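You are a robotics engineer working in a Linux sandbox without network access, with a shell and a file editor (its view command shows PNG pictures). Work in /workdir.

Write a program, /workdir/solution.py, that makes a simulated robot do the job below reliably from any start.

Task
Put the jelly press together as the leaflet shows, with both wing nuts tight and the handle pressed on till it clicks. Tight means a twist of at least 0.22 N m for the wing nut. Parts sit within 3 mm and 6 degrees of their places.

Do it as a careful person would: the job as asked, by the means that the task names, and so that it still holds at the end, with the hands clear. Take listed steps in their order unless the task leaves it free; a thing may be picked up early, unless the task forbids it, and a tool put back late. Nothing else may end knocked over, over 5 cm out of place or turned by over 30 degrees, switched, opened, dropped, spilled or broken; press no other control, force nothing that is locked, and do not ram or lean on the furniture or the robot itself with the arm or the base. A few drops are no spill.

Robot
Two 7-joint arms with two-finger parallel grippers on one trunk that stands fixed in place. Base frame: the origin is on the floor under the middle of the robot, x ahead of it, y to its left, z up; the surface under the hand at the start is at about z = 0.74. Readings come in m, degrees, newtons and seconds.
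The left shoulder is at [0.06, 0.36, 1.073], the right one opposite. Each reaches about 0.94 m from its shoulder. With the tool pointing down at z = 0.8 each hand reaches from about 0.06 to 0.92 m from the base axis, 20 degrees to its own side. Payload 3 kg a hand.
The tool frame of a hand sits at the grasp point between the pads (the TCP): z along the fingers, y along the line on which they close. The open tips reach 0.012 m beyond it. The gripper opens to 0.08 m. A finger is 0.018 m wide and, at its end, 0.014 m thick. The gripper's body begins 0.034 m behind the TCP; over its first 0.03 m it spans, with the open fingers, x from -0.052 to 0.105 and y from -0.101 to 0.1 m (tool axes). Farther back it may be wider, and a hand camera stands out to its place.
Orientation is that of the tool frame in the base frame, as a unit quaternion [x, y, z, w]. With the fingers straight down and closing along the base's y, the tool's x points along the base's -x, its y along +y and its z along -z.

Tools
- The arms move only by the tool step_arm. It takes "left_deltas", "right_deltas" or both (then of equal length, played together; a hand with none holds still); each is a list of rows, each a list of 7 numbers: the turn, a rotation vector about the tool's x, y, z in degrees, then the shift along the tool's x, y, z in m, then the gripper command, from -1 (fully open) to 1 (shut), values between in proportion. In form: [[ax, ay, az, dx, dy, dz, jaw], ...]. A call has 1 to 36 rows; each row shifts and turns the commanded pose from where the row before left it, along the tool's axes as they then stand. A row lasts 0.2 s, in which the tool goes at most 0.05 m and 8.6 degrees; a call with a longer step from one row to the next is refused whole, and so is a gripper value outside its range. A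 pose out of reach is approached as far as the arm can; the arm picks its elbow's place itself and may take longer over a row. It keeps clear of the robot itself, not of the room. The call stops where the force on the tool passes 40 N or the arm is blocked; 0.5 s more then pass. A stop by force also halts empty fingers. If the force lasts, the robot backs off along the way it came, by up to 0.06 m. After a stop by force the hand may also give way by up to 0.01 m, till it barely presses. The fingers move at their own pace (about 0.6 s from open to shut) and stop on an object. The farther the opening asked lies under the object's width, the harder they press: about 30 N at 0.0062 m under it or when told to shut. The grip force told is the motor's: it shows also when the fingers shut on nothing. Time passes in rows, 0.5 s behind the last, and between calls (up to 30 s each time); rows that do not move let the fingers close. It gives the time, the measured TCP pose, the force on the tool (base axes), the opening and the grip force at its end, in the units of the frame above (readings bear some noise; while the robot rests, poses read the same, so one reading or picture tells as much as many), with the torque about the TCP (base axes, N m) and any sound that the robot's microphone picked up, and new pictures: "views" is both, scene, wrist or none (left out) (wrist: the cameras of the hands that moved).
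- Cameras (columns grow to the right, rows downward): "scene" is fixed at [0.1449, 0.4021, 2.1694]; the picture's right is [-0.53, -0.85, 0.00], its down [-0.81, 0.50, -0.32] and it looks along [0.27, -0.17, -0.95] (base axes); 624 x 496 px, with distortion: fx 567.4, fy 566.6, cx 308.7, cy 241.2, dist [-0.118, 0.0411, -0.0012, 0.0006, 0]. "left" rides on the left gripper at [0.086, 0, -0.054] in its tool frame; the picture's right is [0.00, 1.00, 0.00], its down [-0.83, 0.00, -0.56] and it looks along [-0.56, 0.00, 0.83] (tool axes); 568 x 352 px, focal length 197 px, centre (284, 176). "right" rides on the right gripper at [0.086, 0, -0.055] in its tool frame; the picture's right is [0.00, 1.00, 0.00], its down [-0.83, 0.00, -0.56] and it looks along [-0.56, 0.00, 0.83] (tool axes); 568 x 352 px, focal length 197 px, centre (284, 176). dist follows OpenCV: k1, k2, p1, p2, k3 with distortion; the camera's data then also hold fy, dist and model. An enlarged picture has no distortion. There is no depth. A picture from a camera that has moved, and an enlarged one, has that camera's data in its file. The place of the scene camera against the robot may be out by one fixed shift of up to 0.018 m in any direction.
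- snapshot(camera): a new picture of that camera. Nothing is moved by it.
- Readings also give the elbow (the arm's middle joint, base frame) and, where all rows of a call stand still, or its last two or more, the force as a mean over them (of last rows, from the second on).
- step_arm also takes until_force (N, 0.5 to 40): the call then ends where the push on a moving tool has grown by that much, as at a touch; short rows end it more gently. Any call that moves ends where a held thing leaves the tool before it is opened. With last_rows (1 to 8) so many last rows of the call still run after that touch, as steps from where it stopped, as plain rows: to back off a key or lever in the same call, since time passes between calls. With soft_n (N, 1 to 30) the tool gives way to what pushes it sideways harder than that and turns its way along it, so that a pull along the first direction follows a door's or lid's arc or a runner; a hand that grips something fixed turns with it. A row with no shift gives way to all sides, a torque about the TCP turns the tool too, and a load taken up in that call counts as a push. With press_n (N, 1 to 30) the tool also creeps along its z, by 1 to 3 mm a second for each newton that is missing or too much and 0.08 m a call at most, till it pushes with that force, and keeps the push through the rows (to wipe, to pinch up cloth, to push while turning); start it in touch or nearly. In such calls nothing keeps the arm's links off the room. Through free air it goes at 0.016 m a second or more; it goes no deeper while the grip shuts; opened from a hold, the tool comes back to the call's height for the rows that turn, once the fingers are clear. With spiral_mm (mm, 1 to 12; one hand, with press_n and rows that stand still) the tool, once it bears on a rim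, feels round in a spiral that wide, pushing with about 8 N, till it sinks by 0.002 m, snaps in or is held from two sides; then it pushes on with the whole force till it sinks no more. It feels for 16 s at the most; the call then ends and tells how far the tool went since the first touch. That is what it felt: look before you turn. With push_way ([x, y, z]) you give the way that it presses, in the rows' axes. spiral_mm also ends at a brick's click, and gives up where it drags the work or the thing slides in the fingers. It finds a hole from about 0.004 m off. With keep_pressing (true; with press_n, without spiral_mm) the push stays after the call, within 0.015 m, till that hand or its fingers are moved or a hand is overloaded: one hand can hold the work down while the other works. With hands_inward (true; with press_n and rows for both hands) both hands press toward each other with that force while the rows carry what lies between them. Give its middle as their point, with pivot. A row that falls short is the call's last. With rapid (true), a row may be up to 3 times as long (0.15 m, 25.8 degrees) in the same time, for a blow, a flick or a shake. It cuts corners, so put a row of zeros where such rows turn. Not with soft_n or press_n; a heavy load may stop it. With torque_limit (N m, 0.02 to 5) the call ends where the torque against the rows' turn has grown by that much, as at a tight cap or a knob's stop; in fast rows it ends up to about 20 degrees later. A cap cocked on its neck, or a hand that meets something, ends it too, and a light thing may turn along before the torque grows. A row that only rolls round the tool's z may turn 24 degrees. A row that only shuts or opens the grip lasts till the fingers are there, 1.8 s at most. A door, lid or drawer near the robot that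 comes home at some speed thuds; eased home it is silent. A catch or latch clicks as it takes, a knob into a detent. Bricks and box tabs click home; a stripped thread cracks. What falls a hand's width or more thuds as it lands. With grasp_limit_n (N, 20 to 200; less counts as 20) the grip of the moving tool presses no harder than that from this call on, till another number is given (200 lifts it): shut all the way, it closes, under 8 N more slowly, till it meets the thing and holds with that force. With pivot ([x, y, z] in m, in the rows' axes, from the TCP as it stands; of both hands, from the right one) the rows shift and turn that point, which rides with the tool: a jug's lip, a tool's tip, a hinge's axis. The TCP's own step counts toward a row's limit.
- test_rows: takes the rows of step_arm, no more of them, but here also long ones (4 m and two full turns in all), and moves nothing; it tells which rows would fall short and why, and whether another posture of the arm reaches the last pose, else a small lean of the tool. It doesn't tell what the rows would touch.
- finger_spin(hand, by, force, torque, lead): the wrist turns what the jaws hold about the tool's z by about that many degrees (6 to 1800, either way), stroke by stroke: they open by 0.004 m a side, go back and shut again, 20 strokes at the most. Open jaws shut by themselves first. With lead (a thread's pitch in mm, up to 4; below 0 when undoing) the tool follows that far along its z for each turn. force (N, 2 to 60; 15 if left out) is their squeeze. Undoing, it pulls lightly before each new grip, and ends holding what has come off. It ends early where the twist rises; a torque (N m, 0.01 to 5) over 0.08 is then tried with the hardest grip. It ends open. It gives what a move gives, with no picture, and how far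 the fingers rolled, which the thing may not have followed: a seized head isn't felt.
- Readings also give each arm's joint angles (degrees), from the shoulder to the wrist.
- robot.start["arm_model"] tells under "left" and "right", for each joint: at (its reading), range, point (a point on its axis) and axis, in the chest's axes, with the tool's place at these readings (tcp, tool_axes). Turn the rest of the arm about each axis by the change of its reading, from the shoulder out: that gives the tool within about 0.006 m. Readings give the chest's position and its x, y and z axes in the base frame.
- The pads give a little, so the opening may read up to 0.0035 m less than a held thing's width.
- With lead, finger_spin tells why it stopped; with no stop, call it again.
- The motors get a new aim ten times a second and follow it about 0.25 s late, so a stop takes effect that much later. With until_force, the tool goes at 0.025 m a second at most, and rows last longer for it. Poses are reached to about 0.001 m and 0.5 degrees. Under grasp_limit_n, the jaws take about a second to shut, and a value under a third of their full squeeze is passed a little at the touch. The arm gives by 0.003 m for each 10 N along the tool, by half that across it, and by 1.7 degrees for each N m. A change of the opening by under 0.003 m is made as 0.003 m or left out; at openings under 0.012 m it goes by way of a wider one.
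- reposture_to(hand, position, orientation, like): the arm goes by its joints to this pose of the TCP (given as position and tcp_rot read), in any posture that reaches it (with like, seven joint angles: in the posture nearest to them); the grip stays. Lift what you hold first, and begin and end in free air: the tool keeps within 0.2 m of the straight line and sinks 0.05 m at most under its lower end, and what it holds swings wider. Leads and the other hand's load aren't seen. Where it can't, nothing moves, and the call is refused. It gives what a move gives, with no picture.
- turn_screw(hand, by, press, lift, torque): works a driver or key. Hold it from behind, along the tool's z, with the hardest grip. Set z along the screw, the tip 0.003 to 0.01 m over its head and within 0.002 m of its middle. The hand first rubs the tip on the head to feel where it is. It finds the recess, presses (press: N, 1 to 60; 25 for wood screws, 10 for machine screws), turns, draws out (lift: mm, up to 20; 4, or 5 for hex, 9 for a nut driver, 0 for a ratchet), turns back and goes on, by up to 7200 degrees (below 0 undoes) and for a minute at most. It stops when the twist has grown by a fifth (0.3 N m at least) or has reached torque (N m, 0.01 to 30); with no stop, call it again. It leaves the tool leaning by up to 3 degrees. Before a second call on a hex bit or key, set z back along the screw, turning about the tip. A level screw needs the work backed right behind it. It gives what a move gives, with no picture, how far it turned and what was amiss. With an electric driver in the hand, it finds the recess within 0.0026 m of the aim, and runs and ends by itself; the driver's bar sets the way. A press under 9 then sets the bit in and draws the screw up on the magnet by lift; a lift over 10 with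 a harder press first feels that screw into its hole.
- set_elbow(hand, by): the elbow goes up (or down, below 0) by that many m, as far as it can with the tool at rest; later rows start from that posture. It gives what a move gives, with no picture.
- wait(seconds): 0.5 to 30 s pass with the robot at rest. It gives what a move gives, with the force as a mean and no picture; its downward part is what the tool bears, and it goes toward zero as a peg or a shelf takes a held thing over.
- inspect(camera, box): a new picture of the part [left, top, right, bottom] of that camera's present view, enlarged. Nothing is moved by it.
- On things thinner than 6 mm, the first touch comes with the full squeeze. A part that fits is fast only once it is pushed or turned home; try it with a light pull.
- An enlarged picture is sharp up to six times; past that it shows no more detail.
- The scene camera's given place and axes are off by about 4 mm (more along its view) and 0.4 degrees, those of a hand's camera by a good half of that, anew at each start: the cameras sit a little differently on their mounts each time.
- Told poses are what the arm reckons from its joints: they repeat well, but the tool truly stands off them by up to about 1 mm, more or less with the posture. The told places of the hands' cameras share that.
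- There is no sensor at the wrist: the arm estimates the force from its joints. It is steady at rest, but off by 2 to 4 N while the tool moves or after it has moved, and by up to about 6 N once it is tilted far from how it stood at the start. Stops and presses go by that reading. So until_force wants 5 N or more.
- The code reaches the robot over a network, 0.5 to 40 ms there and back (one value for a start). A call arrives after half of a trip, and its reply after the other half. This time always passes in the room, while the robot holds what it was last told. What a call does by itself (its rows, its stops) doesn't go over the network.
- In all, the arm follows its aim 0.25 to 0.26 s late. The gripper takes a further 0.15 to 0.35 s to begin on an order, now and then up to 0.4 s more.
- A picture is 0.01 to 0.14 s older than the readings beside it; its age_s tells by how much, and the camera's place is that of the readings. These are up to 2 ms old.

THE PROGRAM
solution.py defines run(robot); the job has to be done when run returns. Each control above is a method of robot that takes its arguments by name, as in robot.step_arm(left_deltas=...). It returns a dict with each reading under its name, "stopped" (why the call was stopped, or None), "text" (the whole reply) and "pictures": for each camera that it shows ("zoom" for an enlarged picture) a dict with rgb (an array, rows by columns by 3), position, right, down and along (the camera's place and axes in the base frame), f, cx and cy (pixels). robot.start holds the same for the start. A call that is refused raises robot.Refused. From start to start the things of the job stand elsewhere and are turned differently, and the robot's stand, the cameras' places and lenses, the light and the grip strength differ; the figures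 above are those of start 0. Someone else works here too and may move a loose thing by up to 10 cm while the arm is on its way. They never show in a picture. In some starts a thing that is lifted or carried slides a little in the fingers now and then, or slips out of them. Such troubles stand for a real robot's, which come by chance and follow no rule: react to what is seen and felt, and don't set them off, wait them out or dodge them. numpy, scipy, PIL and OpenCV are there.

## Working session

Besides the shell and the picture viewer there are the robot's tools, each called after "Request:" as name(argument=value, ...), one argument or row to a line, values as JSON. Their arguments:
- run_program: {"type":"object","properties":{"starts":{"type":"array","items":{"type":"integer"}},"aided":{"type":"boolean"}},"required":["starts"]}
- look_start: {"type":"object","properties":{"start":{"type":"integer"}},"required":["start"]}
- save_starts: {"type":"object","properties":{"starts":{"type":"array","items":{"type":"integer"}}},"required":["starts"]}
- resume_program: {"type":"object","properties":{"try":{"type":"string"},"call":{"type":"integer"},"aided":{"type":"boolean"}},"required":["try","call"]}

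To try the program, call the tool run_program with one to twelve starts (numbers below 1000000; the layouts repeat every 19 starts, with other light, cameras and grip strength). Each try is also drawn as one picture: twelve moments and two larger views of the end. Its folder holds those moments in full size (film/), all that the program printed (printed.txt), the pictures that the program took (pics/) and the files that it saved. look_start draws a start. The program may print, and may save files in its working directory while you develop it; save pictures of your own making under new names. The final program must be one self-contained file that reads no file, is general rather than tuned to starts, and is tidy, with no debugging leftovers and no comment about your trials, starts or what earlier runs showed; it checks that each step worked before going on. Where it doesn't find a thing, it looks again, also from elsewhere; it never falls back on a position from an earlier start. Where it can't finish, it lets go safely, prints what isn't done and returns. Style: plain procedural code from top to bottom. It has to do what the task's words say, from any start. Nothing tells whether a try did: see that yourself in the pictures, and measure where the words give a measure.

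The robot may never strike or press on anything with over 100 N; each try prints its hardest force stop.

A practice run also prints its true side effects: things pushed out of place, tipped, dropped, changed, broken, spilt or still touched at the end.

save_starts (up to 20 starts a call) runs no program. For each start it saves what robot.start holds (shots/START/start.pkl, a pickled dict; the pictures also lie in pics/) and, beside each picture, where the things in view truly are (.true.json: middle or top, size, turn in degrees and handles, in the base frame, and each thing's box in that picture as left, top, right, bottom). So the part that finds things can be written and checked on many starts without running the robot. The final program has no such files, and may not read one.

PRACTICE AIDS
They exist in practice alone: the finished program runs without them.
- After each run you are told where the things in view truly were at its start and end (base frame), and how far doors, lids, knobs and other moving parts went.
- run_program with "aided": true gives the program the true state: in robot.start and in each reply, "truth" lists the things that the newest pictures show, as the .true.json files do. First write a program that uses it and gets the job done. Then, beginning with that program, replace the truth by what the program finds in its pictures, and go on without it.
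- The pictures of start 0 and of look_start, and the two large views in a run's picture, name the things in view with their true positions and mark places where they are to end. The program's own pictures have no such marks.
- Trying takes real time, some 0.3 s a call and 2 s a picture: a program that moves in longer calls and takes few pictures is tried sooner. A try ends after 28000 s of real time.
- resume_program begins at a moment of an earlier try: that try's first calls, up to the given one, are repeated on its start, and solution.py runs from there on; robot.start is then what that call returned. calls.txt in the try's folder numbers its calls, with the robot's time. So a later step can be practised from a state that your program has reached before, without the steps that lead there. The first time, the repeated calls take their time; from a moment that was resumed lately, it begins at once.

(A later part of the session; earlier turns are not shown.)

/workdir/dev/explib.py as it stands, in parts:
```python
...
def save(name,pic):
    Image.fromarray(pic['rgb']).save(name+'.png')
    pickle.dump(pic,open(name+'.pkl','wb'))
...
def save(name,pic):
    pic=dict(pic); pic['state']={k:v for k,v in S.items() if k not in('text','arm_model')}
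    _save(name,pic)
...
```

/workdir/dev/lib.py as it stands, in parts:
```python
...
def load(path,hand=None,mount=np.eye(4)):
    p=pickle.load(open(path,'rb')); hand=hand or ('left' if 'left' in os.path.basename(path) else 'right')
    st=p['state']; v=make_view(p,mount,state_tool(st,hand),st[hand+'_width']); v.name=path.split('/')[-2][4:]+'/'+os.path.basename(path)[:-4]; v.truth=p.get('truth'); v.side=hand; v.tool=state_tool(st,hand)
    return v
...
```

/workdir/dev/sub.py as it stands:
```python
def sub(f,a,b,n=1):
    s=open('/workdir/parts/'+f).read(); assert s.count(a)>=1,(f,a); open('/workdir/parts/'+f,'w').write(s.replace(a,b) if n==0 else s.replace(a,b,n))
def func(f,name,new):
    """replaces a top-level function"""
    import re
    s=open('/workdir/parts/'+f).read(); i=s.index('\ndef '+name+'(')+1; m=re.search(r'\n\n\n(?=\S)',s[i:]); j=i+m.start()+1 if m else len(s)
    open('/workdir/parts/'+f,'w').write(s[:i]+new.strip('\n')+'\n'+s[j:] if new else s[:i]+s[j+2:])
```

View /workdir/tmp/m407.png

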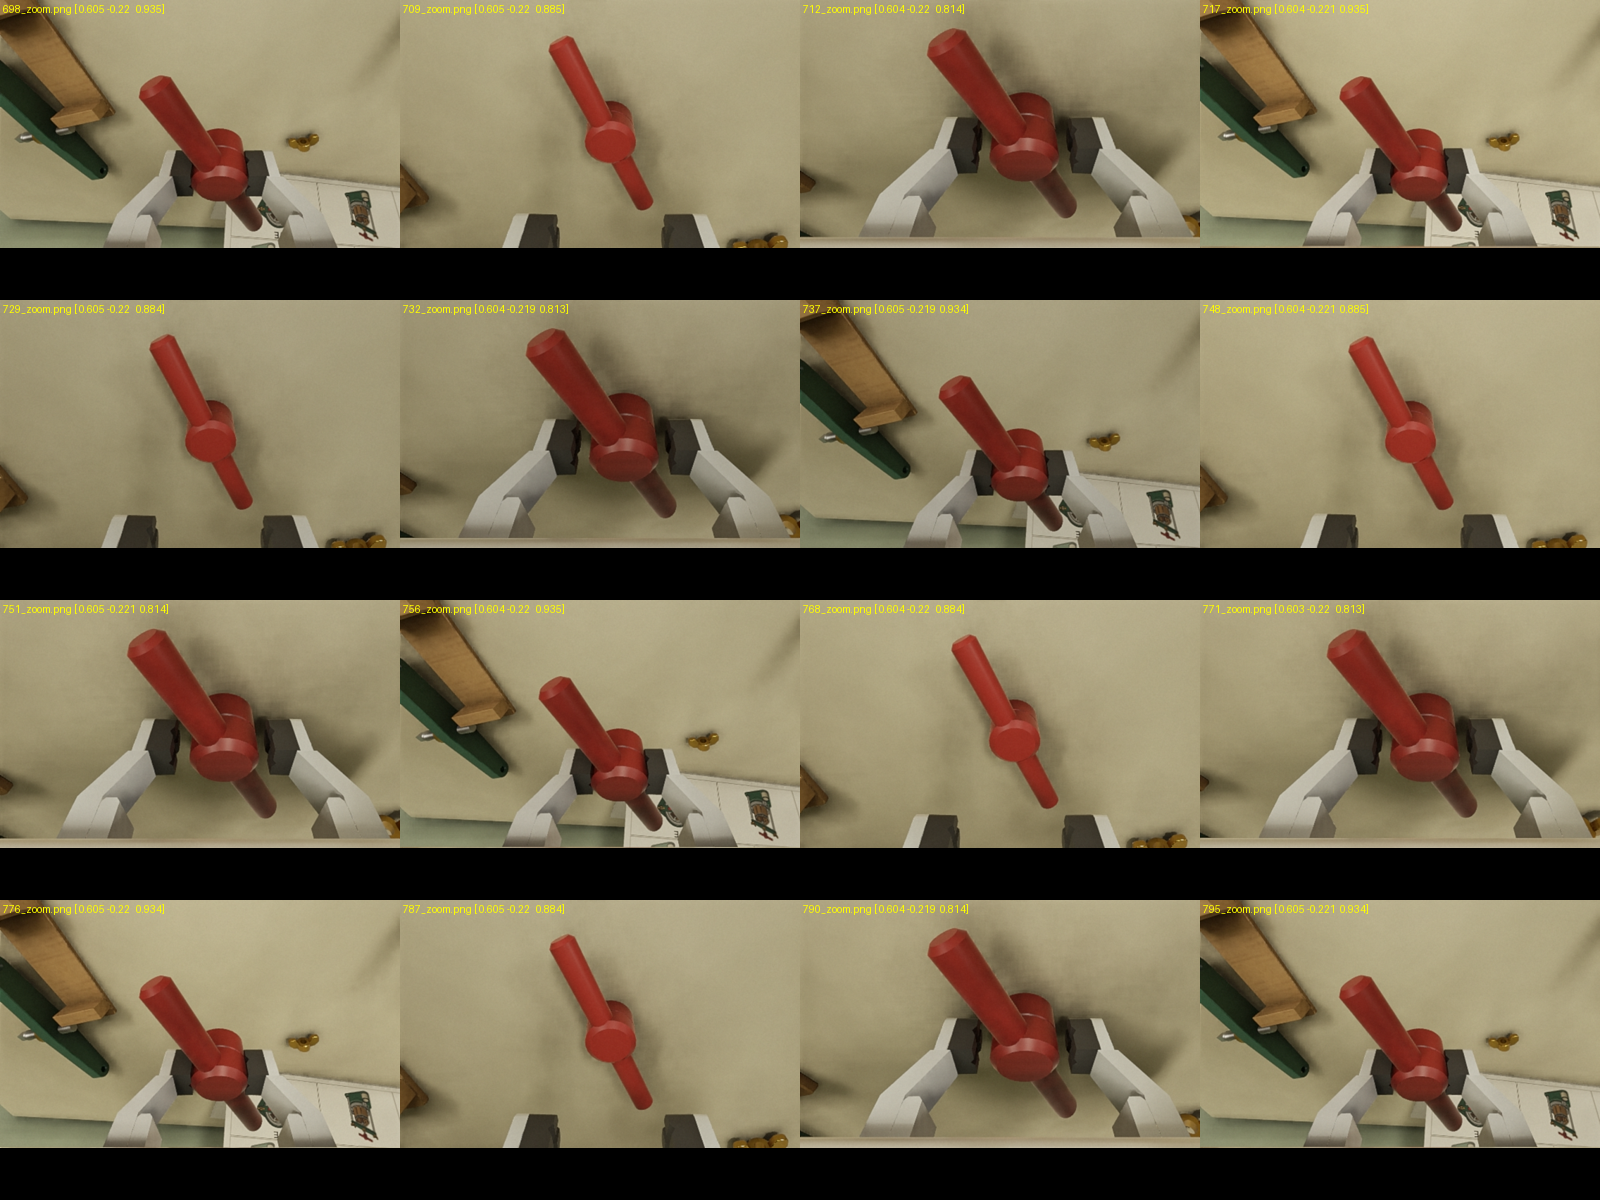

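```bash
cd /workdir && grep -l make_room dev/*.py; cat dev/t59.py | head -60; sed -n 1100,1297p solution.py; nproc
```

```text
dev/e39.py
dev/t37.py
from lib import *
import collections,re
true=collections.defaultdict(list); false=collections.defaultdict(list)
runs=sorted(glob.glob('/workdir/runs/04[12]_start*'))
for r in runs:
    sup={int(l.split()[0]):float(l.split()[2]) for l in open(r+'/log.txt') if ' seated ' in l}
    for f in glob.glob(r+'/s*_seated_*.jpg'):
        n=int(os.path.basename(f)[1:5]); 
        if n in sup: true[f.split('_')[-1][:-4]].append(sup[n])
for k,v in true.items(): print('full',k,np.percentile(v,[0,5,25,50]).round(2))
for r in runs[:14]:
    F=lambda k:sorted(glob.glob(r+'/s*_%s.jpg'%k))
    for name,f,k in (('cup',F('aim_cup')[0],0),('pan',F('seated_cup')[-1],0),('stave',F('seated_pan')[-1],0),('stave',F('seated_stave')[-2],7),('hoop',F('seated_stave')[-1],0),('hoop',F('aim_hoop')[0],0),('ram',F('seated_hoop')[-1],0),('beam',F('seated_ram')[-1],0),('nut',F('seated_beam')[-1],0),('nut',F('seated_beam')[-1],1),('handle',F('seated_beam')[-1],0)):
        v,job=loadp(r+'/p'+os.path.basename(f)[1:5]+'.pkl'); place=[s for s in leaflet_steps(job) if s[0]==name][k][1]
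        thing=[t for t in named(job,name) if t.host is not place.host][-1]; guess=pose_of(place)
        cover=cover_of(job,[] if thing.held else [thing]); spread=[0.002,0.002,0.003,3,3,5]
        if len(edge_points(v,thing.shape,guess,cover)[0])<40: continue
        pose,su=fit([v],thing.shape,guess,cover,spread,0.0008)
        others=[guess]+([guess@shift(z=z)@turn(z=y) for z in (0,0.005) for y in range(0,180,20)] if name=='nut' else [])
        for p in others:
            o=fit([v],thing.shape,p,cover,spread,0.003)
            if o[1]>su+0.06: pose,su=o
        false[name].append(su)
for k,v in false.items(): print('empty',k,len(v),np.percentile(v,[50,75,90,100]).round(2))
FAIR, SHARP = 0.55, 0.8  # supports in an enlarged picture: the thing is there, and no other pose need be tried
VANTAGES = [[(0.39, 0.36, 1.19, 0), (0.42, 0.02, 1.19, 0)],
            [(0.55, 0.45, 1.17, -40), (0.58, 0.12, 1.17, 30)],
            [(0.36, 0.56, 1.17, 0), (0.62, 0.30, 1.15, -85)]]


def make_things():
    """A thing that sits in another has that one as its host, and a seat in the host's frame.

    origin: the pose from which it was last taken. fell: the pose near which it was lost. glimpse: where its colour showed last."""
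    kinds = make_kinds()
    things = [SimpleNamespace(kind=kinds[name], shape=kinds[name].shape, pose=None, found=False, host=None, seat=None,
                              rests=[], origin=None, fell=None, glimpse=None)
              for name in ["base", "leaflet", "rack", "pan", "beam", "rest", "ram", "hoop", "cup", "handle", "nut", "nut"]
              + ["stave"] * 8]
    for stave, seat in zip(things[-8:], RACK_SEATS):
        stave.host, stave.seat = things[2], seat
    return things


def named(job, *names):
    return [thing for thing in job.things if thing.kind.name in names]


def group(job, host):
    return [host] + [thing for thing in job.things if thing.host is host]


def is_loose(job, thing):
    return thing.host is None and not any(arm.load is thing for arm in job.arms)


def joined(things):
    """One shape of things of a group, in the frame of their host."""
    return mesh(*[(apply(np.eye(4) if thing.host is None else thing.seat, thing.shape.points), thing.shape.faces,
                   thing.shape.colours) for thing in things])


def note(job, host, pose):
    """Notes where a thing is, with all that sits in it."""
    for thing in group(job, host):
        thing.pose, thing.found = pose if thing is host else pose @ thing.seat, True


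def cover_of(job, but):
    return triangles([thing for thing in job.things if thing.found and not any(thing is other for other in but)])


def corners_of(things):
    return np.vstack([apply(thing.pose, thing.shape.points) for thing in things])


def take_picture(job, arm, points, margin):
    """A picture by a hand's camera, enlarged round some points if they are given."""
    tool = tool_pose(job, arm)
    if points is None:
        picture = job.robot.snapshot(camera=arm.side)["pictures"][arm.side]
    else:
        lens = arm.lens
        pixels, depths = project(lens, apply(inverse(tool @ lens.camera @ arm.mount @ inverse(lens.camera)), points))
        low, high = np.clip([pixels.min(0), pixels.max(0)], 0, lens.size)
        half = lens.size / 2 * np.clip(np.max((high - low + 2 * margin * lens.focus / depths.mean()) / lens.size), 0.17, 1)
        middle = np.clip((low + high) / 2, half, lens.size - half)
        picture = job.robot.inspect(camera=arm.side, box=np.r_[middle - half, middle + half].round(1).tolist())["pictures"]["zoom"]
    picture = {**picture, "position": picture["position"] + tool[:3, :3] @ arm.pivot}
    view = make_view(picture, arm.mount, tool, opening(job, arm))
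    return view


def look(job, arm, points=None, margin=0.012):
    """A picture with its colours sorted out. A camera's first one is of the whole table, and sets its white."""
    view = take_picture(job, arm, points, margin)
    if arm.white is None:
        arm.white = table_colour(view)
    view.odds = colour_odds(view, arm.white)
    return view


def calibrate(job, arm):
    """Finds a camera's true place on its hand."""
    tool = tool_pose(job, arm)
    mount, support = camera_mount(take_picture(job, arm, apply(tool, pad_lines().reshape(-1, 3)), 0.02), tool)
    arm.mount = arm.mount @ mount
    arm.calibrated = support > 0.85


def hunches(job, views, thing):
    if thing.kind.name == "leaflet":
        return leaflet_guesses(views)
    beam, = named(job, "beam")
    if thing.kind.name == "rest" and beam.found:
        return [shift(*beam.pose[:2, 3], TABLE) @ turn(z=heading(beam.pose[:, 0]))]
    return [] if thing.pose is None else [thing.pose]


def locate(job, arm, views):
    """Checks that the things are where they were, and searches for the others. An arm takes a second look at doubtful parts."""
    hosts = [thing for thing in job.things if is_loose(job, thing)]
    for thing in [thing for thing in hosts if thing.found]:
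        members = group(job, thing)
        match = judge(views, joined(members), thing.kind, thing.pose, cover_of(job, members))
        if match.score < SURE:
            for member in members:
                member.found = False
        elif apart(match.pose, thing.pose)[0] > 0.003:
            note(job, thing, match.pose)
    for thing in [thing for thing in hosts if not thing.found]:
        shape, cover = joined(group(job, thing)), cover_of(job, [])
        match = search(views, shape, thing.kind, cover, job.outline, hunches(job, views, thing))
        if thing.kind.grasps and 0 < match.score < PLAIN:
            view = look(job, arm, apply(match.pose, shape.points), 0.03)
            match = max(match, search([view], shape, thing.kind, cover, job.outline, [match.pose]), key=lambda match: match.score)
        thing.glimpse = match.pose if match.score > 0.8 else None
        if match.score > (SURE if thing.kind.grasps else 0.8):
            note(job, thing, match.pose)


def hunt(job, thing, spot, yaw):
    """Looks closely from three sides for a thing that may have fallen near a spot. Tells whether it is there."""
    arm = min([arm for arm in job.arms if not arm.load], key=lambda arm: np.linalg.norm(arm.shoulder - spot))
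    out = (spot - arm.shoulder)[:2]
    over = shift(*arm.shoulder[:2], 1.08) @ turn(z=heading(out)) @ shift(np.clip(np.linalg.norm(out), 0.36, 0.68)) @ turn(z=yaw)
    views = []
    for x, y in ((0.02, -0.09), (-0.07, 0), (0.02, 0.09)):
        travel(job, arm, over @ shift(x, y) @ DOWN)
        views.append(look(job, arm, ring_at([spot[:2]], TABLE), 0.14))
    known = [other for other in job.things if other.found and other is not thing]
    for host in [other for other in known if is_loose(job, other) and np.linalg.norm((other.pose[:3, 3] - spot)[:2]) < 0.2]:
        match = judge(views, joined(group(job, host)), host.kind, host.pose, cover_of(job, [thing] + group(job, host)))
        if match.support > SHARP:
            note(job, host, match.pose)
    for view in views:
        view.loose = loose_edges(view, known, job.outline)
    guesses = [pose @ turn(x, y) for pose in (thing.pose, thing.origin) if pose is not None
               for x in (0, -12, 12) for y in (0, -12, 12)]
    match = search_fallen(views, thing.kind, known, height_maps(job, thing)[0], spot, guesses)
    if match.score < CLEAR or match.support < 0.65:
        return False
    note(job, thing, match.pose)
    thing.fell = match.pose
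    return True


def survey(job, wanted):
    """Looks over the table from more and more places till the wanted things are found."""
    views, arms = [], [arm for arm in job.arms if not arm.load]
    for places, side in zip(VANTAGES, (0, 70, -70)):
        for arm in arms:
            set_jaws(job, arm, 0.08)
            for x, y, z, yaw in places:
                travel(job, arm, shift(x, y * arm.sign, z) @ turn(z=yaw * arm.sign) @ DOWN)
                if not arm.calibrated:
                    calibrate(job, arm)
                views.append(look(job, arm))
        if job.outline is None:
            job.outline = cv2.convexHull(np.float32(np.vstack([table_outline(view) for view in views])))[:, 0]
        locate(job, arms[-1], views)
        for thing in wanted:
            if thing.kind.grasps and is_loose(job, thing) and (thing.fell is not None or not thing.found):
                clues = [thing.pose if thing.found else thing.glimpse, thing.pose if thing.fell is None else thing.fell]
                if not any(hunt(job, thing, clue[:3, 3], side) for clue in clues if clue is not None):
                    thing.found &= places is VANTAGES[-1]  # a doubtful find waits for the other views
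        if all(thing.found for thing in wanted):
            return


def look_at(job, arm, thing):
    """Finds a thing exactly from close by."""
    host = thing.host or thing
    members = group(job, host)
    shape, cover = joined(members), cover_of(job, members)
    view = look(job, arm, corners_of(members), 0.02)
    match = best_match([view], shape, host.kind, [host.pose], cover)
    for error in () if host.fell is None else (0.002, 0.006):  # it may lean on something
        pose, support = fit([view], shape, host.pose, cover, [0.003, 0.003, 0.002, 2, 2, 3], error)
        if support > match.support:
            match.pose, match.support = pose, support
    if match.support < SHARP:
        other = search([view], shape, host.kind, cover, job.outline, [match.pose])
        if other.score > SURE and other.support > match.support + 0.05:
            match = other
    if match.support < 0.62 and host.fell is not None:
        raise Setback(f"the {thing.kind.name} isn't as it was")
    if match.support < FAIR:
        view = look(job, arm)
        match = search([view], shape, host.kind, cover, job.outline)
        if match.score < SURE:
            raise Setback(f"the {thing.kind.name} isn't where it was")
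    ray, sunk = view.eye - match.pose[:3, 3], TABLE - 0.001 - apply(match.pose, shape.points)[:, 2].min()
    note(job, host, shift(*ray / ray[2] * max(0, sunk)) @ match.pose)  # one picture tells little of the depth
    if thing.host:
        thing.pose, support = fit([view], thing.shape, thing.pose, cover_of(job, [thing]), [0.001, 0.001, 0.0003, 0.3, 0.3, 1], 0.001)
        if support < 0.5:
            thing.host, thing.found, thing.fell = None, False, thing.pose
            raise Setback(f"the {thing.kind.name} isn't in the {host.kind.name}")


# ---------------------------------------------------------------- choosing arms and grasps
2
```

```bash
cd /workdir && python - <<'E'
import json,glob,os
import numpy as np
from PIL import Image, ImageDraw
fs=sorted(glob.glob('runs/048_start402/pics/*.png'), key=lambda f:int(os.path.basename(f).split('_')[0]))
print(len(fs))
for i,f in enumerate(fs):
    j=json.load(open(f[:-4]+'.json'))
    if i>60: print(i,os.path.basename(f), np.round(j['position'],3), np.round(j['along'],2))
E
grep -n "" runs/048_start402/calls.txt | sed -n 300,400p | cut -c1-80 | tr '\n' ';'; sed -n 1,40p dev/lib.py; grep -n -A14 "^def hoop_shape\|^def stave_shape" solution.py
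```

```text
185
61 257_zoom.png [0.637 0.082 1.036] [ 0.23 -0.24 -0.94]
62 263_zoom.png [ 0.426 -0.132  0.96 ] [-0.01 -0.56 -0.83]
63 267_zoom.png [ 0.425 -0.133  0.891] [-0.01 -0.57 -0.82]
64 272_zoom.png [ 0.554 -0.024  1.066] [ 0.42  0.39 -0.82]
65 275_zoom.png [ 0.554 -0.023  0.977] [ 0.43  0.38 -0.82]
66 280_zoom.png [ 0.555 -0.023  1.011] [ 0.42  0.38 -0.82]
67 285_zoom.png [ 0.485 -0.134  0.962] [-0.01 -0.56 -0.83]
68 288_zoom.png [ 0.484 -0.134  0.891] [-0.01 -0.56 -0.83]
69 293_zoom.png [0.555 0.032 1.065] [ 0.39 -0.41 -0.83]
70 296_zoom.png [0.557 0.03  0.978] [ 0.37 -0.43 -0.82]
71 301_zoom.png [0.556 0.03  1.012] [ 0.38 -0.42 -0.83]
72 306_zoom.png [ 0.423 -0.196  0.96 ] [-0.01 -0.57 -0.82]
73 309_zoom.png [ 0.424 -0.196  0.892] [-0.01 -0.56 -0.83]
74 314_zoom.png [0.699 0.083 1.186] [-0.02 -0.56 -0.83]
75 317_zoom.png [0.699 0.08  0.979] [-0.02 -0.56 -0.83]
76 322_zoom.png [0.698 0.082 1.01 ] [-0.02 -0.56 -0.83]
77 328_zoom.png [ 0.424 -0.336  0.984] [-0.   -0.33 -0.94]
78 331_zoom.png [ 0.426 -0.335  0.914] [-0.   -0.33 -0.94]
79 337_zoom.png [ 0.6   -0.07   1.178] [ 0.01  0.33 -0.94]
80 340_zoom.png [ 0.603 -0.066  0.999] [ 0.    0.33 -0.94]
81 346_zoom.png [ 0.602 -0.066  1.034] [ 0.    0.33 -0.94]
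82 351_zoom.png [ 0.616 -0.303  0.886] [ 0.42  0.38 -0.82]
83 354_zoom.png [ 0.613 -0.303  0.815] [ 0.42  0.37 -0.82]
84 359_zoom.png [ 0.699 -0.088  1.057] [ 0.03  0.56 -0.83]
85 364_zoom.png [ 0.697 -0.082  1.063] [ 0.01  0.53 -0.85]
86 370_left.png [0.303 0.36  1.244] [ 0.56  0.   -0.83]
87 372_left.png [0.333 0.021 1.244] [ 0.56  0.   -0.83]
88 377_right.png [ 0.305 -0.36   1.244] [ 0.56 -0.   -0.83]
89 379_right.png [ 0.335 -0.021  1.244] [ 0.56 -0.   -0.83]
90 380_zoom.png [ 0.335 -0.021  1.245] [ 0.56 -0.   -0.83]
91 383_zoom.png [ 0.633 -0.119  1.135] [ 0.48  0.29 -0.83]
92 385_zoom.png [ 0.51  -0.088  1.135] [ 0.48  0.29 -0.83]
93 387_zoom.png [0.54  0.036 1.135] [ 0.48  0.29 -0.83]
94 392_left.png [0.484 0.504 1.223] [ 0.43 -0.36 -0.83]
95 394_left.png [0.505 0.078 1.224] [ 0.49  0.28 -0.83]
96 400_right.png [ 0.486 -0.504  1.225] [ 0.43  0.36 -0.83]
97 402_right.png [ 0.507 -0.077  1.224] [ 0.49 -0.28 -0.83]
98 403_zoom.png [ 0.507 -0.078  1.224] [ 0.49 -0.28 -0.83]
99 407_zoom.png [ 0.744 -0.055  1.135] [-0.11  0.55 -0.83]
100 410_zoom.png [ 0.672 -0.161  1.135] [-0.11  0.55 -0.83]
101 412_zoom.png [ 0.566 -0.089  1.135] [-0.11  0.55 -0.83]
102 418_left.png [0.274 0.56  1.224] [ 0.56 -0.   -0.83]
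103 420_left.png [0.613 0.385 1.204] [ 0.05 -0.56 -0.83]
104 425_right.png [ 0.276 -0.56   1.225] [ 0.56  0.   -0.83]
105 427_right.png [ 0.615 -0.385  1.204] [ 0.05  0.56 -0.83]
106 428_zoom.png [ 0.613 -0.386  1.204] [ 0.05  0.56 -0.83]
107 431_zoom.png [ 0.536 -0.037  1.135] [ 0.44 -0.35 -0.83]
108 433_zoom.png [0.521 0.09  1.134] [ 0.44 -0.35 -0.83]
109 437_zoom.png [0.648 0.103 1.136] [ 0.44 -0.35 -0.83]
110 442_left.png [0.303 0.36  1.244] [ 0.56  0.   -0.83]
111 444_left.png [0.334 0.021 1.244] [ 0.56  0.   -0.83]
112 449_right.png [ 0.305 -0.36   1.245] [ 0.56 -0.   -0.83]
113 452_right.png [ 0.336 -0.02   1.245] [ 0.56 -0.   -0.83]
114 453_zoom.png [ 0.336 -0.02   1.245] [ 0.56 -0.   -0.83]
115 455_zoom.png [ 0.635 -0.12   1.134] [ 0.48  0.29 -0.83]
116 457_zoom.png [ 0.509 -0.089  1.135] [ 0.48  0.29 -0.83]
117 459_zoom.png [0.54  0.035 1.135] [ 0.48  0.29 -0.83]
118 464_left.png [0.483 0.506 1.224] [ 0.43 -0.36 -0.83]
119 466_left.png [0.505 0.077 1.224] [ 0.49  0.28 -0.83]
120 472_right.png [ 0.486 -0.504  1.226] [ 0.43  0.36 -0.83]
121 474_right.png [ 0.506 -0.077  1.224] [ 0.49 -0.28 -0.83]
122 475_zoom.png [ 0.506 -0.078  1.224] [ 0.49 -0.28 -0.83]
123 479_zoom.png [ 0.743 -0.055  1.134] [-0.11  0.55 -0.83]
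124 482_zoom.png [ 0.673 -0.161  1.135] [-0.11  0.55 -0.83]
125 484_zoom.png [ 0.567 -0.089  1.135] [-0.11  0.55 -0.83]
126 490_left.png [0.275 0.561 1.223] [ 0.56 -0.   -0.83]
127 492_left.png [0.61  0.387 1.204] [ 0.05 -0.56 -0.83]
128 497_right.png [ 0.275 -0.561  1.225] [ 0.56  0.   -0.83]
129 499_right.png [ 0.613 -0.386  1.204] [ 0.05  0.56 -0.83]
130 500_zoom.png [ 0.613 -0.386  1.204] [ 0.05  0.56 -0.83]
131 502_zoom.png [ 0.534 -0.038  1.135] [ 0.44 -0.35 -0.83]
132 504_zoom.png [0.521 0.09  1.135] [ 0.44 -0.36 -0.82]
133 509_zoom.png [0.648 0.103 1.134] [ 0.44 -0.35 -0.83]
134 514_left.png [0.303 0.36  1.244] [ 0.56 -0.   -0.83]
135 516_left.png [0.333 0.02  1.244] [ 0.56 -0.   -0.83]
136 521_right.png [ 0.305 -0.36   1.244] [ 0.56 -0.   -0.83]
137 523_right.png [ 0.335 -0.02   1.245] [ 0.56 -0.   -0.83]
138 524_zoom.png [ 0.335 -0.02   1.245] [ 0.56 -0.   -0.83]
139 526_zoom.png [ 0.423 -0.351  1.135] [ 0.54  0.15 -0.83]
140 529_zoom.png [ 0.312 -0.289  1.134] [ 0.54  0.15 -0.83]
141 531_zoom.png [ 0.375 -0.177  1.135] [ 0.54  0.15 -0.83]
142 534_zoom.png [ 0.633 -0.118  1.135] [ 0.48  0.29 -0.83]
143 536_zoom.png [ 0.509 -0.087  1.135] [ 0.48  0.29 -0.83]
144 538_zoom.png [0.54  0.036 1.135] [ 0.48  0.29 -0.83]
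145 543_left.png [0.482 0.506 1.224] [ 0.43 -0.36 -0.83]
146 545_left.png [0.504 0.078 1.224] [ 0.49  0.28 -0.83]
147 550_right.png [ 0.486 -0.504  1.224] [ 0.43  0.36 -0.83]
148 553_right.png [ 0.507 -0.077  1.224] [ 0.49 -0.28 -0.83]
149 554_zoom.png [ 0.507 -0.077  1.225] [ 0.49 -0.28 -0.83]
150 558_zoom.png [ 0.744 -0.055  1.134] [-0.12  0.55 -0.82]
151 561_zoom.png [ 0.672 -0.161  1.135] [-0.11  0.55 -0.83]
152 563_zoom.png [ 0.566 -0.09   1.135] [-0.11  0.55 -0.83]
153 568_left.png [0.273 0.56  1.224] [ 0.56 -0.   -0.83]
154 571_left.png [0.611 0.385 1.203] [ 0.05 -0.56 -0.83]
155 576_right.png [ 0.275 -0.56   1.225] [ 0.56 -0.   -0.83]
156 578_right.png [ 0.614 -0.384  1.204] [ 0.05  0.56 -0.83]
157 579_zoom.png [ 0.613 -0.386  1.204] [ 0.05  0.56 -0.83]
158 581_zoom.png [ 0.535 -0.037  1.135] [ 0.44 -0.35 -0.83]
159 583_zoom.png [0.521 0.09  1.134] [ 0.44 -0.35 -0.83]
160 587_zoom.png [0.648 0.104 1.134] [ 0.43 -0.36 -0.83]
161 593_left.png [0.303 0.36  1.244] [ 0.56 -0.   -0.83]
162 595_left.png [0.333 0.021 1.244] [ 0.56 -0.   -0.83]
163 600_right.png [ 0.305 -0.359  1.244] [ 0.56 -0.   -0.83]
164 602_right.png [ 0.335 -0.022  1.244] [ 0.56  0.   -0.83]
165 603_zoom.png [ 0.335 -0.022  1.244] [ 0.56  0.   -0.83]
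166 605_zoom.png [ 0.633 -0.119  1.136] [ 0.48  0.29 -0.83]
167 607_zoom.png [ 0.51  -0.088  1.135] [ 0.48  0.29 -0.83]
168 609_zoom.png [0.54  0.036 1.135] [ 0.48  0.29 -0.83]
169 614_left.png [0.483 0.506 1.224] [ 0.43 -0.36 -0.83]
170 617_left.png [0.504 0.078 1.224] [ 0.49  0.28 -0.83]
171 622_right.png [ 0.485 -0.505  1.225] [ 0.43  0.36 -0.83]
172 624_right.png [ 0.506 -0.078  1.225] [ 0.49 -0.29 -0.83]
173 625_zoom.png [ 0.506 -0.078  1.225] [ 0.49 -0.28 -0.83]
174 629_zoom.png [ 0.744 -0.054  1.135] [-0.11  0.55 -0.83]
175 632_zoom.png [ 0.674 -0.16   1.135] [-0.11  0.55 -0.83]
176 634_zoom.png [ 0.566 -0.09   1.135] [-0.11  0.55 -0.83]
177 640_left.png [0.274 0.56  1.224] [ 0.56 -0.   -0.83]
178 642_left.png [0.612 0.385 1.204] [ 0.05 -0.56 -0.83]
179 647_right.png [ 0.275 -0.56   1.225] [ 0.56 -0.   -0.83]
180 649_right.png [ 0.613 -0.386  1.205] [ 0.05  0.56 -0.83]
181 650_zoom.png [ 0.613 -0.386  1.205] [ 0.05  0.56 -0.83]
182 652_zoom.png [ 0.534 -0.037  1.135] [ 0.44 -0.35 -0.83]
183 654_zoom.png [0.52  0.089 1.135] [ 0.44 -0.35 -0.83]
184 658_zoom.png [0.648 0.104 1.132] [ 0.43 -0.36 -0.83]
300:300 479.5 s step_arm;301:301 481.8 s step_arm;302:302 481.8 s inspect;303:303 482.8 s step_arm;304:304 485.3 s step_arm;305:305 487.2 s step_arm;306:306 488.5 s step_arm;307:307 488.6 s inspect;308:308 490.3 s step_arm;309:309 491.3 s step_arm;310:310 492.9 s reposture_to;311:311 494.6 s step_arm;312:312 494.7 s inspect;313:313 497.1 s step_arm;314:314 499.0 s step_arm;315:315 499.0 s inspect;316:316 500.3 s step_arm;317:317 501.6 s step_arm;318:318 504.7 s step_arm;319:319 507.1 s reposture_to;320:320 507.1 s inspect;321:321 511.0 s step_arm;322:322 511.5 s step_arm;323:323 513.4 s step_arm;324:324 513.4 s inspect;325:325 515.5 s step_arm;326:326 517.0 s step_arm;327:327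 519.0 s reposture_to;328:328 521.6 s reposture_to;329:329 523.6 s reposture_to;330:330 523.6 s snapshot;331:331 526.4 s reposture_to;332:332 526.5 s snapshot;333:333 528.6 s step_arm;334:334 531.4 s reposture_to;335:335 533.3 s reposture_to;336:336 535.2 s reposture_to;337:337 535.3 s snapshot;338:338 538.1 s reposture_to;339:339 538.1 s snapshot;340:340 543.3 s inspect;341:341 546.3 s reposture_to;342:342 546.3 s inspect;343:343 548.7 s reposture_to;344:344 548.7 s inspect;345:345 550.5 s reposture_to;346:346 550.5 s inspect;347:347 562.0 s step_arm;348:348 563.9 s reposture_to;349:349 565.7 s reposture_to;350:350 567.7 s reposture_to;351:351 567.8 s snapshot;352:352 571.8 s reposture_to;353:353 571.9 s snapshot;354:354 572.7 s step_arm;355:355 574.9 s reposture_to;356:356 577.3 s reposture_to;357:357 579.3 s reposture_to;358:358 579.3 s snapshot;359:359 582.7 s reposture_to;360:360 582.7 s snapshot;361:361 592.7 s inspect;362:362 595.2 s reposture_to;363:363 597.4 s reposture_to;364:364 598.1 s step_arm;365:365 598.2 s inspect;366:366 599.9 s reposture_to;367:367 601.3 s reposture_to;368:368 601.3 s inspect;369:369 602.6 s reposture_to;370:370 602.6 s inspect;371:371 615.9 s step_arm;372:372 617.9 s reposture_to;373:373 619.9 s reposture_to;374:374 621.5 s reposture_to;375:375 621.5 s snapshot;376:376 623.6 s reposture_to;377:377 623.6 s snapshot;378:378 624.4 s step_arm;379:379 626.1 s reposture_to;380:380 627.8 s reposture_to;381:381 629.4 s reposture_to;382:382 629.4 s snapshot;383:383 631.4 s reposture_to;384:384 631.4 s snapshot;385:385 646.3 s inspect;386:386 650.7 s reposture_to;387:387 650.7 s inspect;388:388 652.1 s reposture_to;389:389 652.2 s inspect;390:390 653.8 s reposture_to;391:391 655.2 s reposture_to;392:392 656.1 s step_arm;393:393 656.1 s inspect;394:394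 667.6 s step_arm;395:395 670.0 s reposture_to;396:396 672.1 s reposture_to;397:397 674.1 s reposture_to;398:398 674.1 s snapshot;399:399 676.9 s reposture_to;400:400 677.0 s snapshot;import pickle,glob,os,json,time,sys
for f in sorted(glob.glob('/workdir/parts/[a-z]_*.py')): exec(compile(open(f).read(),f,'exec'))
from PIL import Image
def state_tool(st,hand): return frame(st[hand+'_position'],Rotation.from_quat(st[hand+'_tcp_rot']).as_matrix())
def load(path,hand=None,mount=np.eye(4)):
    p=pickle.load(open(path,'rb')); hand=hand or ('left' if 'left' in os.path.basename(path) else 'right')
    st=p['state']; v=make_view(p,mount,state_tool(st,hand),st[hand+'_width']); v.name=path.split('/')[-2][4:]+'/'+os.path.basename(path)[:-4]; v.truth=p.get('truth'); v.side=hand; v.tool=state_tool(st,hand)
    return v
def draw(v,items,scale=1,cover=np.zeros((0,3,3)),text=''):
    im=cv2.resize(v.rgb,None,fx=scale,fy=scale,interpolation=cv2.INTER_CUBIC)
    for shape,pose in items:
        p=project(v,edge_points(v,shape,pose,cover,3/scale)[0])[0]
        p=np.round((p+.5)*scale-.5).astype(int); im[p[:,1],p[:,0]]=(255,0,255)
    cv2.putText(im,getattr(v,'name','')+' '+text,(3,12),0,0.4,(255,0,255)); return im
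def sheet(ims,cols=3,out='/workdir/tmp/s.png'):
    h=max(i.shape[0] for i in ims);w=max(i.shape[1] for i in ims); rows=(len(ims)+cols-1)//cols; S=np.zeros((rows*h,cols*w,3),np.uint8)
    for k,im in enumerate(ims): S[k//cols*h:k//cols*h+im.shape[0],k%cols*w:k%cols*w+im.shape[1]]=im
    Image.fromarray(S).save(out)
def truths(start):
    T={}
    for c in ['scene','left','right']:
        for t in json.load(open(f'/workdir/shots/{start%19}/pics/000_{c}.true.json'))['things']: T[(t['name'],tuple(t['centre']))]=t
    return list(T.values())
def loadp(path):
    """a picture saved by the dev run, with the things as the program then believed them"""
    p=pickle.load(open(path,'rb')); st=p['state']; h=p['side']
    T=state_tool(st,h)@shift(*p.get('pivot',(0,0,0)))
    v=make_view(p,p['mount'],T,st[h+'_width']); v.name=path.split('/')[-2]+'/'+os.path.basename(path)[:-4]; v.tool=T; v.white=p['white']
    job=SimpleNamespace(things=make_things(),arms=[])
    for t,(n,pose,found,host,seat,held) in zip(job.things,p['things']):
        t.pose,t.found,t.seat,t.held=pose,found,seat,held; t.host=named(job,host)[0] if host else None
    if v.white is not None: v.odds=colour_odds(v,v.white)
    return v,job
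PAL={"table":(200,200,200),"green":(0,160,0),"grey":(90,90,140),"paper":(255,255,255),"blue":(0,0,255),"wood":(255,170,60),"black":(60,60,60),"brown":(140,60,0),"brass":(255,255,0),"red":(255,0,0)}
def oddsim(v): return sum(v.odds[k][...,None]*np.array(c) for k,c in PAL.items()).astype(np.uint8)
def loadc(path):
    S=pickle.load(open(path,'rb')); job=begin(SimpleNamespace(Refused=KeyError,start=S['start'])); job.outline=S['outline']; job.now.update(S['now'])
    for t,d in zip(job.things,S['things']): t.__dict__.update(d); t.host=None if d['host'] is None else job.things[d['host']]
    for a,d in zip(job.arms,S['arms']):
        a.__dict__.update(d)
181:def stave_shape():
182-    """Origin on top of the tenon, x through the thickness."""
183-    return mesh(block([(3, 7, -11), (4, 8, -10), (4, 8, 0)], "wood"),
184-                block([(6.8, 14.5, 0), (6.8, 14.5, 64)], "wood"),
185-                block([(4, 14.5, 64), (4, 14.5, 81.2), (1.2, 11.7, 84)], "wood"))
186-
187-
188:def hoop_shape():
189-    profile = [(54.6, 0), (54.6, 16), (52.6, 16), (51.6, 15), (51.6, 1), (52.6, 0)]
190-    return mesh(lathe([(flat / math.cos(math.pi / 8), z) for flat, z in profile], "black", sides=8, hollow=True))
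191-
192-
193-def ram_shape():
194-    return mesh(lathe([(39.2, 0), (39.2, 11), (38.2, 12)], "brown"), lathe([(12.1, 12), (12.1, 91.3)], "brown", sides=32),
195-                lathe([(12.1, 91.3), (12.1, 94.3), (11.1, 95.3)], "steel", sides=32))
196-
197-
198-def beam_shape():
199-    """Origin on the underside, x along the beam."""
200-    def outline(inset):
201-        angles = np.radians(np.linspace(-87.6, 87.6, 13))
202-        half = np.vstack([np.c_[95 + (13 - inset) * np.cos(angles), (13 - inset) * np.sin(angles)], [0, 17 - inset]])
```

```bash
cd /workdir && cat dev/t37.py; cat dev/e39.py | head -50; sed -n 40,60p dev/lib.py; ls runs/04[1245]_start8 2>/dev/null | head -40; ls -d runs/*_start8 runs/*start312 runs/*_start14; cat runs/048_start402/pics/364_zoom.json; python - <<'E'
from PIL import Image
W=Image.new('RGB',(1500,930))
for i,n in enumerate((359,364,383,385,387,407,410,412,431)):
    im=Image.open(f'/workdir/runs/048_start402/pics/{n}_zoom.png').convert('RGB'); im.thumbnail((500,310)); W.paste(im,((i%3)*500,(i//3)*310))
W.save('/workdir/tmp/m402.png')
E
```

```text
from t16 import *
job=at_call('036_start132',343); t=[t for t in named(job,'stave') if t.host is None][0]
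chainplan(job,t,leaflet_steps(job)[9][1],'132')
job=at_call('036_start120',62); t,=named(job,'pan'); place=leaflet_steps(job)[1][1]
t0=time.time(); c=plan(job,t,place); print(c.cost,time.time()-t0); c=make_room(job,t,place,c); print(c.cost,c.thing.kind.name,fmt(c.thing.pose),fmt(pose_of(c.place)),time.time()-t0)
from sub import *
func('e_find.py','best_match','''def best_match(views, shape, kind, poses, cover):
    """The best fit near some poses. Between it and the poses that look much like it, the edges that match decide."""
    if not poses:
        return SimpleNamespace(pose=None, support=0.0, score=0.0)
    best = max((judge(views, shape, kind, pose, cover) for pose in poses), key=lambda match: match.score)
    for _ in range(3):
        before, best = best, max([best] + [judge(views, shape, kind, best.pose @ other, cover) for other in kind.lookalikes],
                                 key=lambda match: match.edges * (match.support - 0.45))
        if best is before:
            break
    return best
''')
sub('f_kinds.py','lookalikes=[turn(z=angle) for angle in range(45, 360, 45)]','lookalikes=[turn(z=angle) for angle in (22.5, *range(45, 360, 45))]')
sub('e_find.py','''    corners, depths = project(view, ring_at(outline, TABLE))
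    cv2.fillConvexPoly(room, cv2.convexHull(corners.astype(np.int32)), 1)
    known = cv2.dilate(paint(view, np.vstack([cover, view.hand])), np.ones((5, 5)))
    return np.float32(np.where(known, 0.3, view.odds[colour] * (room if (depths > 0.05).all() else 1)))''',
'''    corners, depths = project(view, ring_at(np.vstack(np.linspace(outline, np.roll(outline, 1, 0), 40)), TABLE))
    cv2.fillConvexPoly(room, cv2.convexHull(corners[depths > 0.03].astype(np.int32)), 1)
    known = cv2.dilate(paint(view, np.vstack([cover, view.hand])), np.ones((5, 5)))
    return np.float32(np.where(known, 0.3, view.odds[colour] * room))''')
sub('f_kinds.py','''def beam_grasps():''','''def stave_grasps():
    """By the top. A lying one across its width or its thickness, at a slant so that it can be stood up."""
    grasps = pinches((0, 0, 75), Z, X, 8, 7, leans(90), gap=5) + pinches((0, 0, 75), Z, Y, 29, 7, leans(90), gap=5, cost=0.5)
    for way in (1, -1):
        grasps += pinches((0, 0, 70), X, way * Y, 29, 4, leans(60), cost=2) + pinches((0, 0, 75), Y, way * X, 8, 5, leans(60), cost=2)
        grasps += pinches((0, 0, 30), X, way * Y, 29, 4, leans(30), cost=3, final=False)
        grasps += pinches((0, 0, 30), Y, way * X, 13.6, 2, leans(30), cost=3, final=False)
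    return grasps


def beam_grasps():''')
sub('f_kinds.py','''                       pinches((0, 0, 75), Z, X, 8, 7, leans(90), gap=5)
                       + pinches((0, 0, 75), Z, Y, 29, 7, leans(90), gap=5, cost=0.5), 2, (11, 0, 25)),''','''                       stave_grasps(), 2, (11, 0, 25)),''')
sub('j_plan.py','''cost += 5 + (lean / 40) ** 2 + abs(roll) / 10 + abs(aside) * 80
                    if cost < 15:
                        grasps.append(make_grasp(inverse(pose) @ lift @ start, apply(inverse(pose), tool[:3, 3]), held, gape,
                                                 cost, final=False, give=0.75 * held))''','''cost += 5 + (lean / 40) ** 2 + abs(roll) / 10 + abs(aside) * 80
                    if cost < 15:
                        grasps.append(make_grasp(inverse(pose) @ lift @ start, apply(inverse(pose), tool[:3, 3]), held, gape,
                                                 cost + droop, final=False, give=0.75 * held))''')
sub('j_plan.py','''        near = points[np.linalg.norm(points - spot, axis=1) < 0.05]
''','''        near = points[np.linalg.norm(points - spot, axis=1) < 0.05]
        droop = 4000 * kind.shape.areas.sum() * np.linalg.norm((points.mean(0) - spot)[:2])
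''')
sub('j_plan.py','''def way_down(job, thing):''','''def make_room(job, thing, place, carry):
    """The carry given, or one that takes another part out of the way if that is worth it."""
    for other in job.things:
        if other is thing or other.host or not other.found or not other.kind.grasps or apart(other.pose, thing.pose)[0] > 0.25:
        a.__dict__.update(d)
        if a.load is not None: a.load=job.things[a.load]; a.grasp=a.grasp if hasattr(a.grasp,'pose') else a.load.kind.grasps[a.grasp or 0]
    return job
def fmt(a):
    return f"[{a[0,3]:.4f} {a[1,3]:.4f} {a[2,3]:.4f} h{heading(a[:,0]):.0f} t{tilt(a):.0f}]"
def topview(job,text='',tools=()):
    cov=triangles([t for t in job.things if t.pose is not None]); col=np.concatenate([t.shape.colours for t in job.things if t.pose is not None])
    im=np.full((480,760,3),200,np.uint8); px=lambda p:np.stack([380-p[...,1]*500,560-p[...,0]*500],-1)
    cv2.polylines(im,[px(job.outline).astype(np.int32)],True,(0,0,0))
    for k in np.argsort(cov[...,2].max(1)): cv2.fillConvexPoly(im,np.round(px(cov[k])*16).astype(np.int32),PAL.get(col[k],(120,120,120)),cv2.LINE_8,4)
    for T in tools:
        for p in px(apply(T,BODY)).astype(int): cv2.circle(im,tuple(p.tolist()),0,(255,0,255))
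    for s in(1,-1): cv2.circle(im,tuple(px(np.array([0.06,0.36*s])).astype(int).tolist()),int(0.79*500),(90,90,90))
    cv2.putText(im,text,(3,14),0,0.5,(0,0,0)); return im
def why(job,t,P=None):
    maps=height_maps(job,t); k=t.kind; P=t.pose if P is None else P
    print(k.name,fmt(P))
    for g in k.grasps:
      for tw in k.twins[:8]:
        T=(P@tw@g.pose)[None]
        if T[0,2,2]>0.1 or abs(T[0,2,1])>.45: continue
runs/013_start14
runs/029_start14
runs/029_start8
runs/034_start8
runs/038_start8
runs/039_start14
runs/039_start8
runs/046_start312
runs/047_start14
runs/047_start8
{"position": [0.6972, -0.0817, 1.0626], "right": [-0.9966, 0.0729, 0.0383], "down": [0.0821, 0.8465, 0.526], "along": [0.0059, 0.5273, -0.8496], "f": 373.4, "cx": 187.9, "cy": 247.9, "age_s": 0.035}
```

View /workdir/tmp/m402.png

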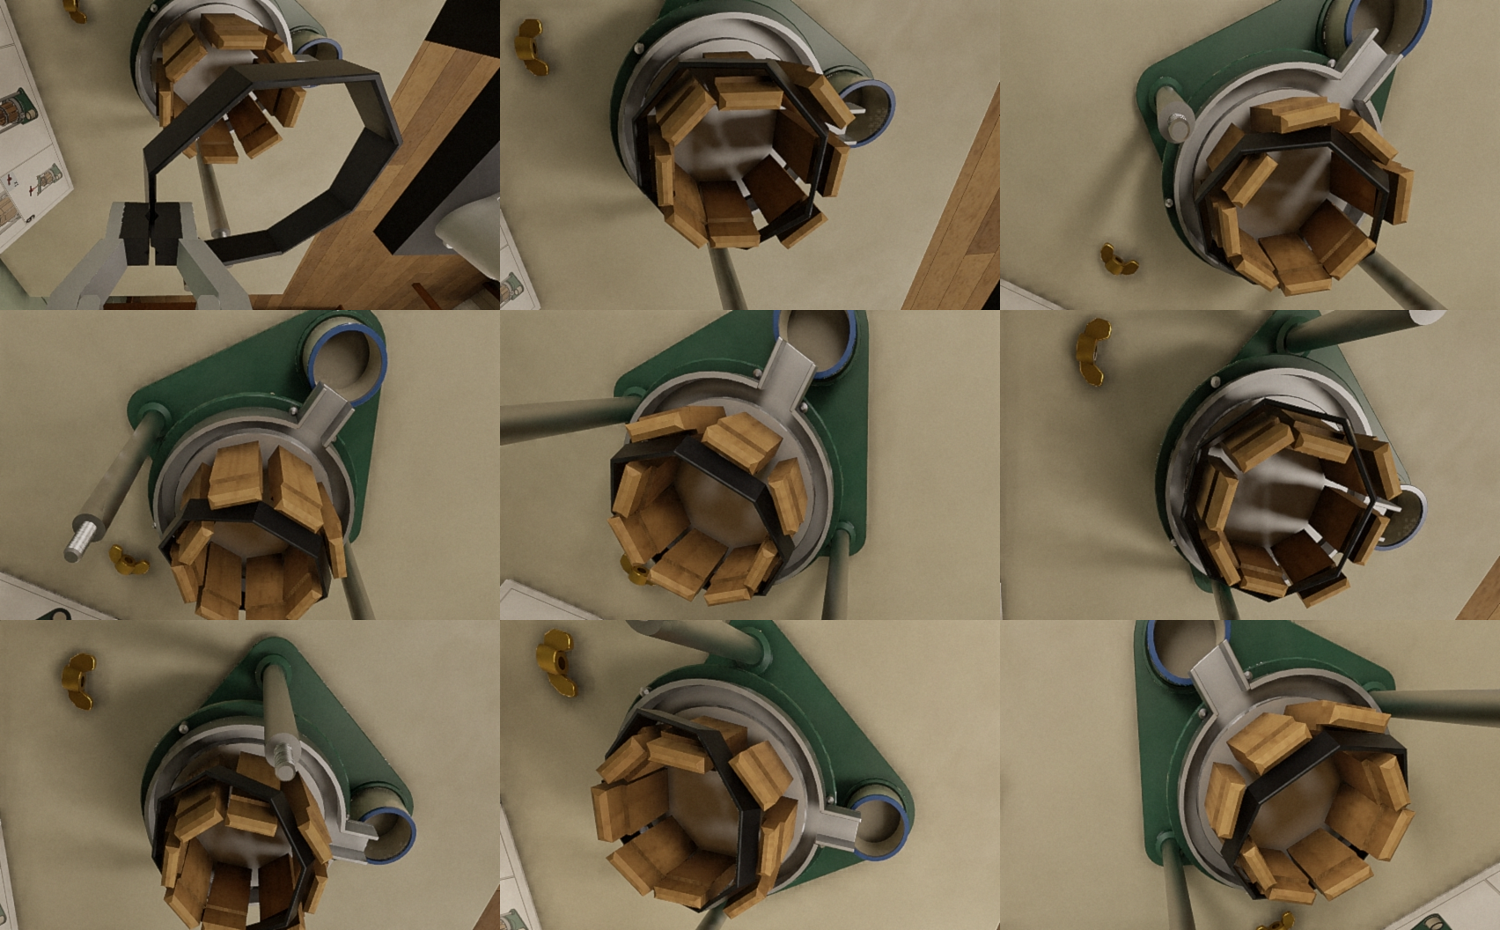

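```bash
cd /workdir; sed -n 1,30p dev/t16.py; for r in runs/034_start8 runs/038_start8 runs/039_start8 runs/047_start8; do echo $r; ls $r | grep -c '^c.*pkl'; ls $r | grep '^c.*pkl' | tail -n 3; done; python - <<'E'
import json
for c in ('scene',):
    for t in json.load(open(f'/workdir/shots/8/pics/000_{c}.true.json'))['things']:
        if 'stave' not in t['name']: print(t['name'],t['centre'],{k:v for k,v in t.items() if 'turn' in k or 'yaw' in k})
E
grep -n "beam" runs/039_start8/log.txt | head -20
```

```text
from lib import *
def say(*a): pass
def chainplan(job,t,place,label):
    print('==',label,t.kind.name,fmt(t.pose))
    for _ in range(4):
        t0=time.time(); c=plan(job,t,place)
        if c.cost==np.inf: print('   NO PLAN'); return
        g=c.grasp; arm=c.arm; goal=pose_of(c.place)@c.twin@g.pose
        print(f'   cost {c.cost:.1f} {arm.side} w{g.width*1e3:.0f} open{g.opening*1e3:.0f} gc{g.cost:.1f} from {fmt(c.start)} to {fmt(goal)} thing {fmt(pose_of(c.place)@c.twin)} {time.time()-t0:.0f}s')
        for pose,name in ((arm.park,'park'),(c.start,'start')):
            q=solve(arm,pose[None])[0][0]; job.now[arm.side+'_joint angles']=q; job.now[arm.side+'_position']=pose[:3,3]; job.now[arm.side+'_tcp_rot']=Rotation.from_matrix(pose[:3,:3]).as_quat()
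            try:
                if name=='park': arm.jaw=1-g.opening/.04; route(job,arm,shift(z=.07)@c.start)
                else:
                    arm.load,arm.grip,arm.jaw=t,inverse(g.pose),1; route(job,arm,shift(z=c.place.rise)@goal)
            except Setback as e: print('     ',name,e)
            arm.load=None
        if c.place is place: return
        t.pose=pose_of(c.place); t.host,t.seat=c.place.host,c.place.seat
if __name__=='__main__':
    job=at_call('028_start3',479); chainplan(job,named(job,'nut')[1],leaflet_steps(job)[14][1],'3')
    job=layout(17); build_up(job,13); chainplan(job,max(named(job,'nut'),key=lambda t:t.pose[0,3]),leaflet_steps(job)[14][1],'17')
    job=layout(6); build_up(job,15); chainplan(job,named(job,'handle')[0],leaflet_steps(job)[15][1],'6')
    for k in (0,1):
        job=at_call('028_start7',358); chainplan(job,named(job,'nut')[k],leaflet_steps(job)[13][1],'7')
        job=at_call('028_start5',341); chainplan(job,named(job,'nut')[k],leaflet_steps(job)[13][1],'5')
    for lie in (shift(z=.009)@turn(x=90)@turn(z=18),shift(z=.0143)@turn(x=124)):
        job=at_call('028_start7',358); t=named(job,'nut')[0]; t.pose=shift(.48,.37,.74)@turn(z=-30)@lie; chainplan(job,t,leaflet_steps(job)[13][1],'odd')
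runs/034_start8
25
c0585.pkl
c0658.pkl
c0682.pkl
runs/038_start8
12
c0254.pkl
c0275.pkl
c0296.pkl
runs/039_start8
43
c1122.pkl
c1128.pkl
c1149.pkl
runs/047_start8
12
c0269.pkl
c0289.pkl
c0300.pkl
press base [0.566, 0.077, 0.852] {'yaw': 104.0}
juice cup [0.731, 0.298, 0.763] {'yaw': 170.0}
juice pan [0.567, 0.337, 0.752] {'yaw': 176.0}
basket hoop [0.676, -0.142, 0.748] {'yaw': -94.0}
press ram [0.49, 0.515, 0.788] {'yaw': -15.0}
cross beam [0.804, -0.434, 0.757] {'yaw': -161.0}
wing nut [0.614, 0.54, 0.749] {'yaw': 7.0}
wing nut [0.794, -0.074, 0.749] {'yaw': -69.0}
7:  18 search beam 1.62 0.89 [0.8024 -0.4282 0.7540 h-160 t91]
320: 714 PLAN beam 22.83 right 16.00 4.14 False [0.8262 -0.4110 0.7622 h-160 t167]
321: 721 look_at beam 1.73 0.88 (9.2 6.1 0.3 3.7 -0.4 -0.5)
323: 727 gripped beam 16.00 15.90 (0.4 0.9 -0.1 0.4 -0.1 0.3)
324: 729 DROP beam early [0.8161 -0.4130 0.8244 h-160 t165]
325: 733 TRUTH {'name': 'cross beam', 'centre': [0.821, -0.484, 0.757], 'yaw': -167.0, 'tilt': 90, 'foot_top_z': [0.735, 0.779]}
326: 733 SETBACK the beam slipped out of the fingers
327: 748 search beam 1.67 0.93 [0.8151 -0.4613 0.7564 h14 t90]
328: 755 hunt beam 35.80 0.95 [0.8160 -0.4614 0.7565 h14 t90] 751 753 755
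329: 755 PLAN beam 24.33 right 16.00 4.00 False [0.7908 -0.4757 0.7620 h-166 t178]
330: 759 look_at beam 1.79 0.92 (0.7 0.0 -0.2 -0.1 -0.2 -1.0)
332: 763 gripped beam 16.00 15.90 (0.4 0.3 0.2 -0.1 -0.1 -0.1)
336: 773 PLAN beam 8.64 left 28.00 2.27 True [0.6817 -0.1109 0.7570 h-120 t135]
337: 781 look_at beam 1.55 0.89 (1.1 -2.4 0.2 0.1 0.1 2.5)
339: 786 gripped beam 28.00 27.50 (1.6 0.9 1.4 -0.0 0.1 -0.2)
```

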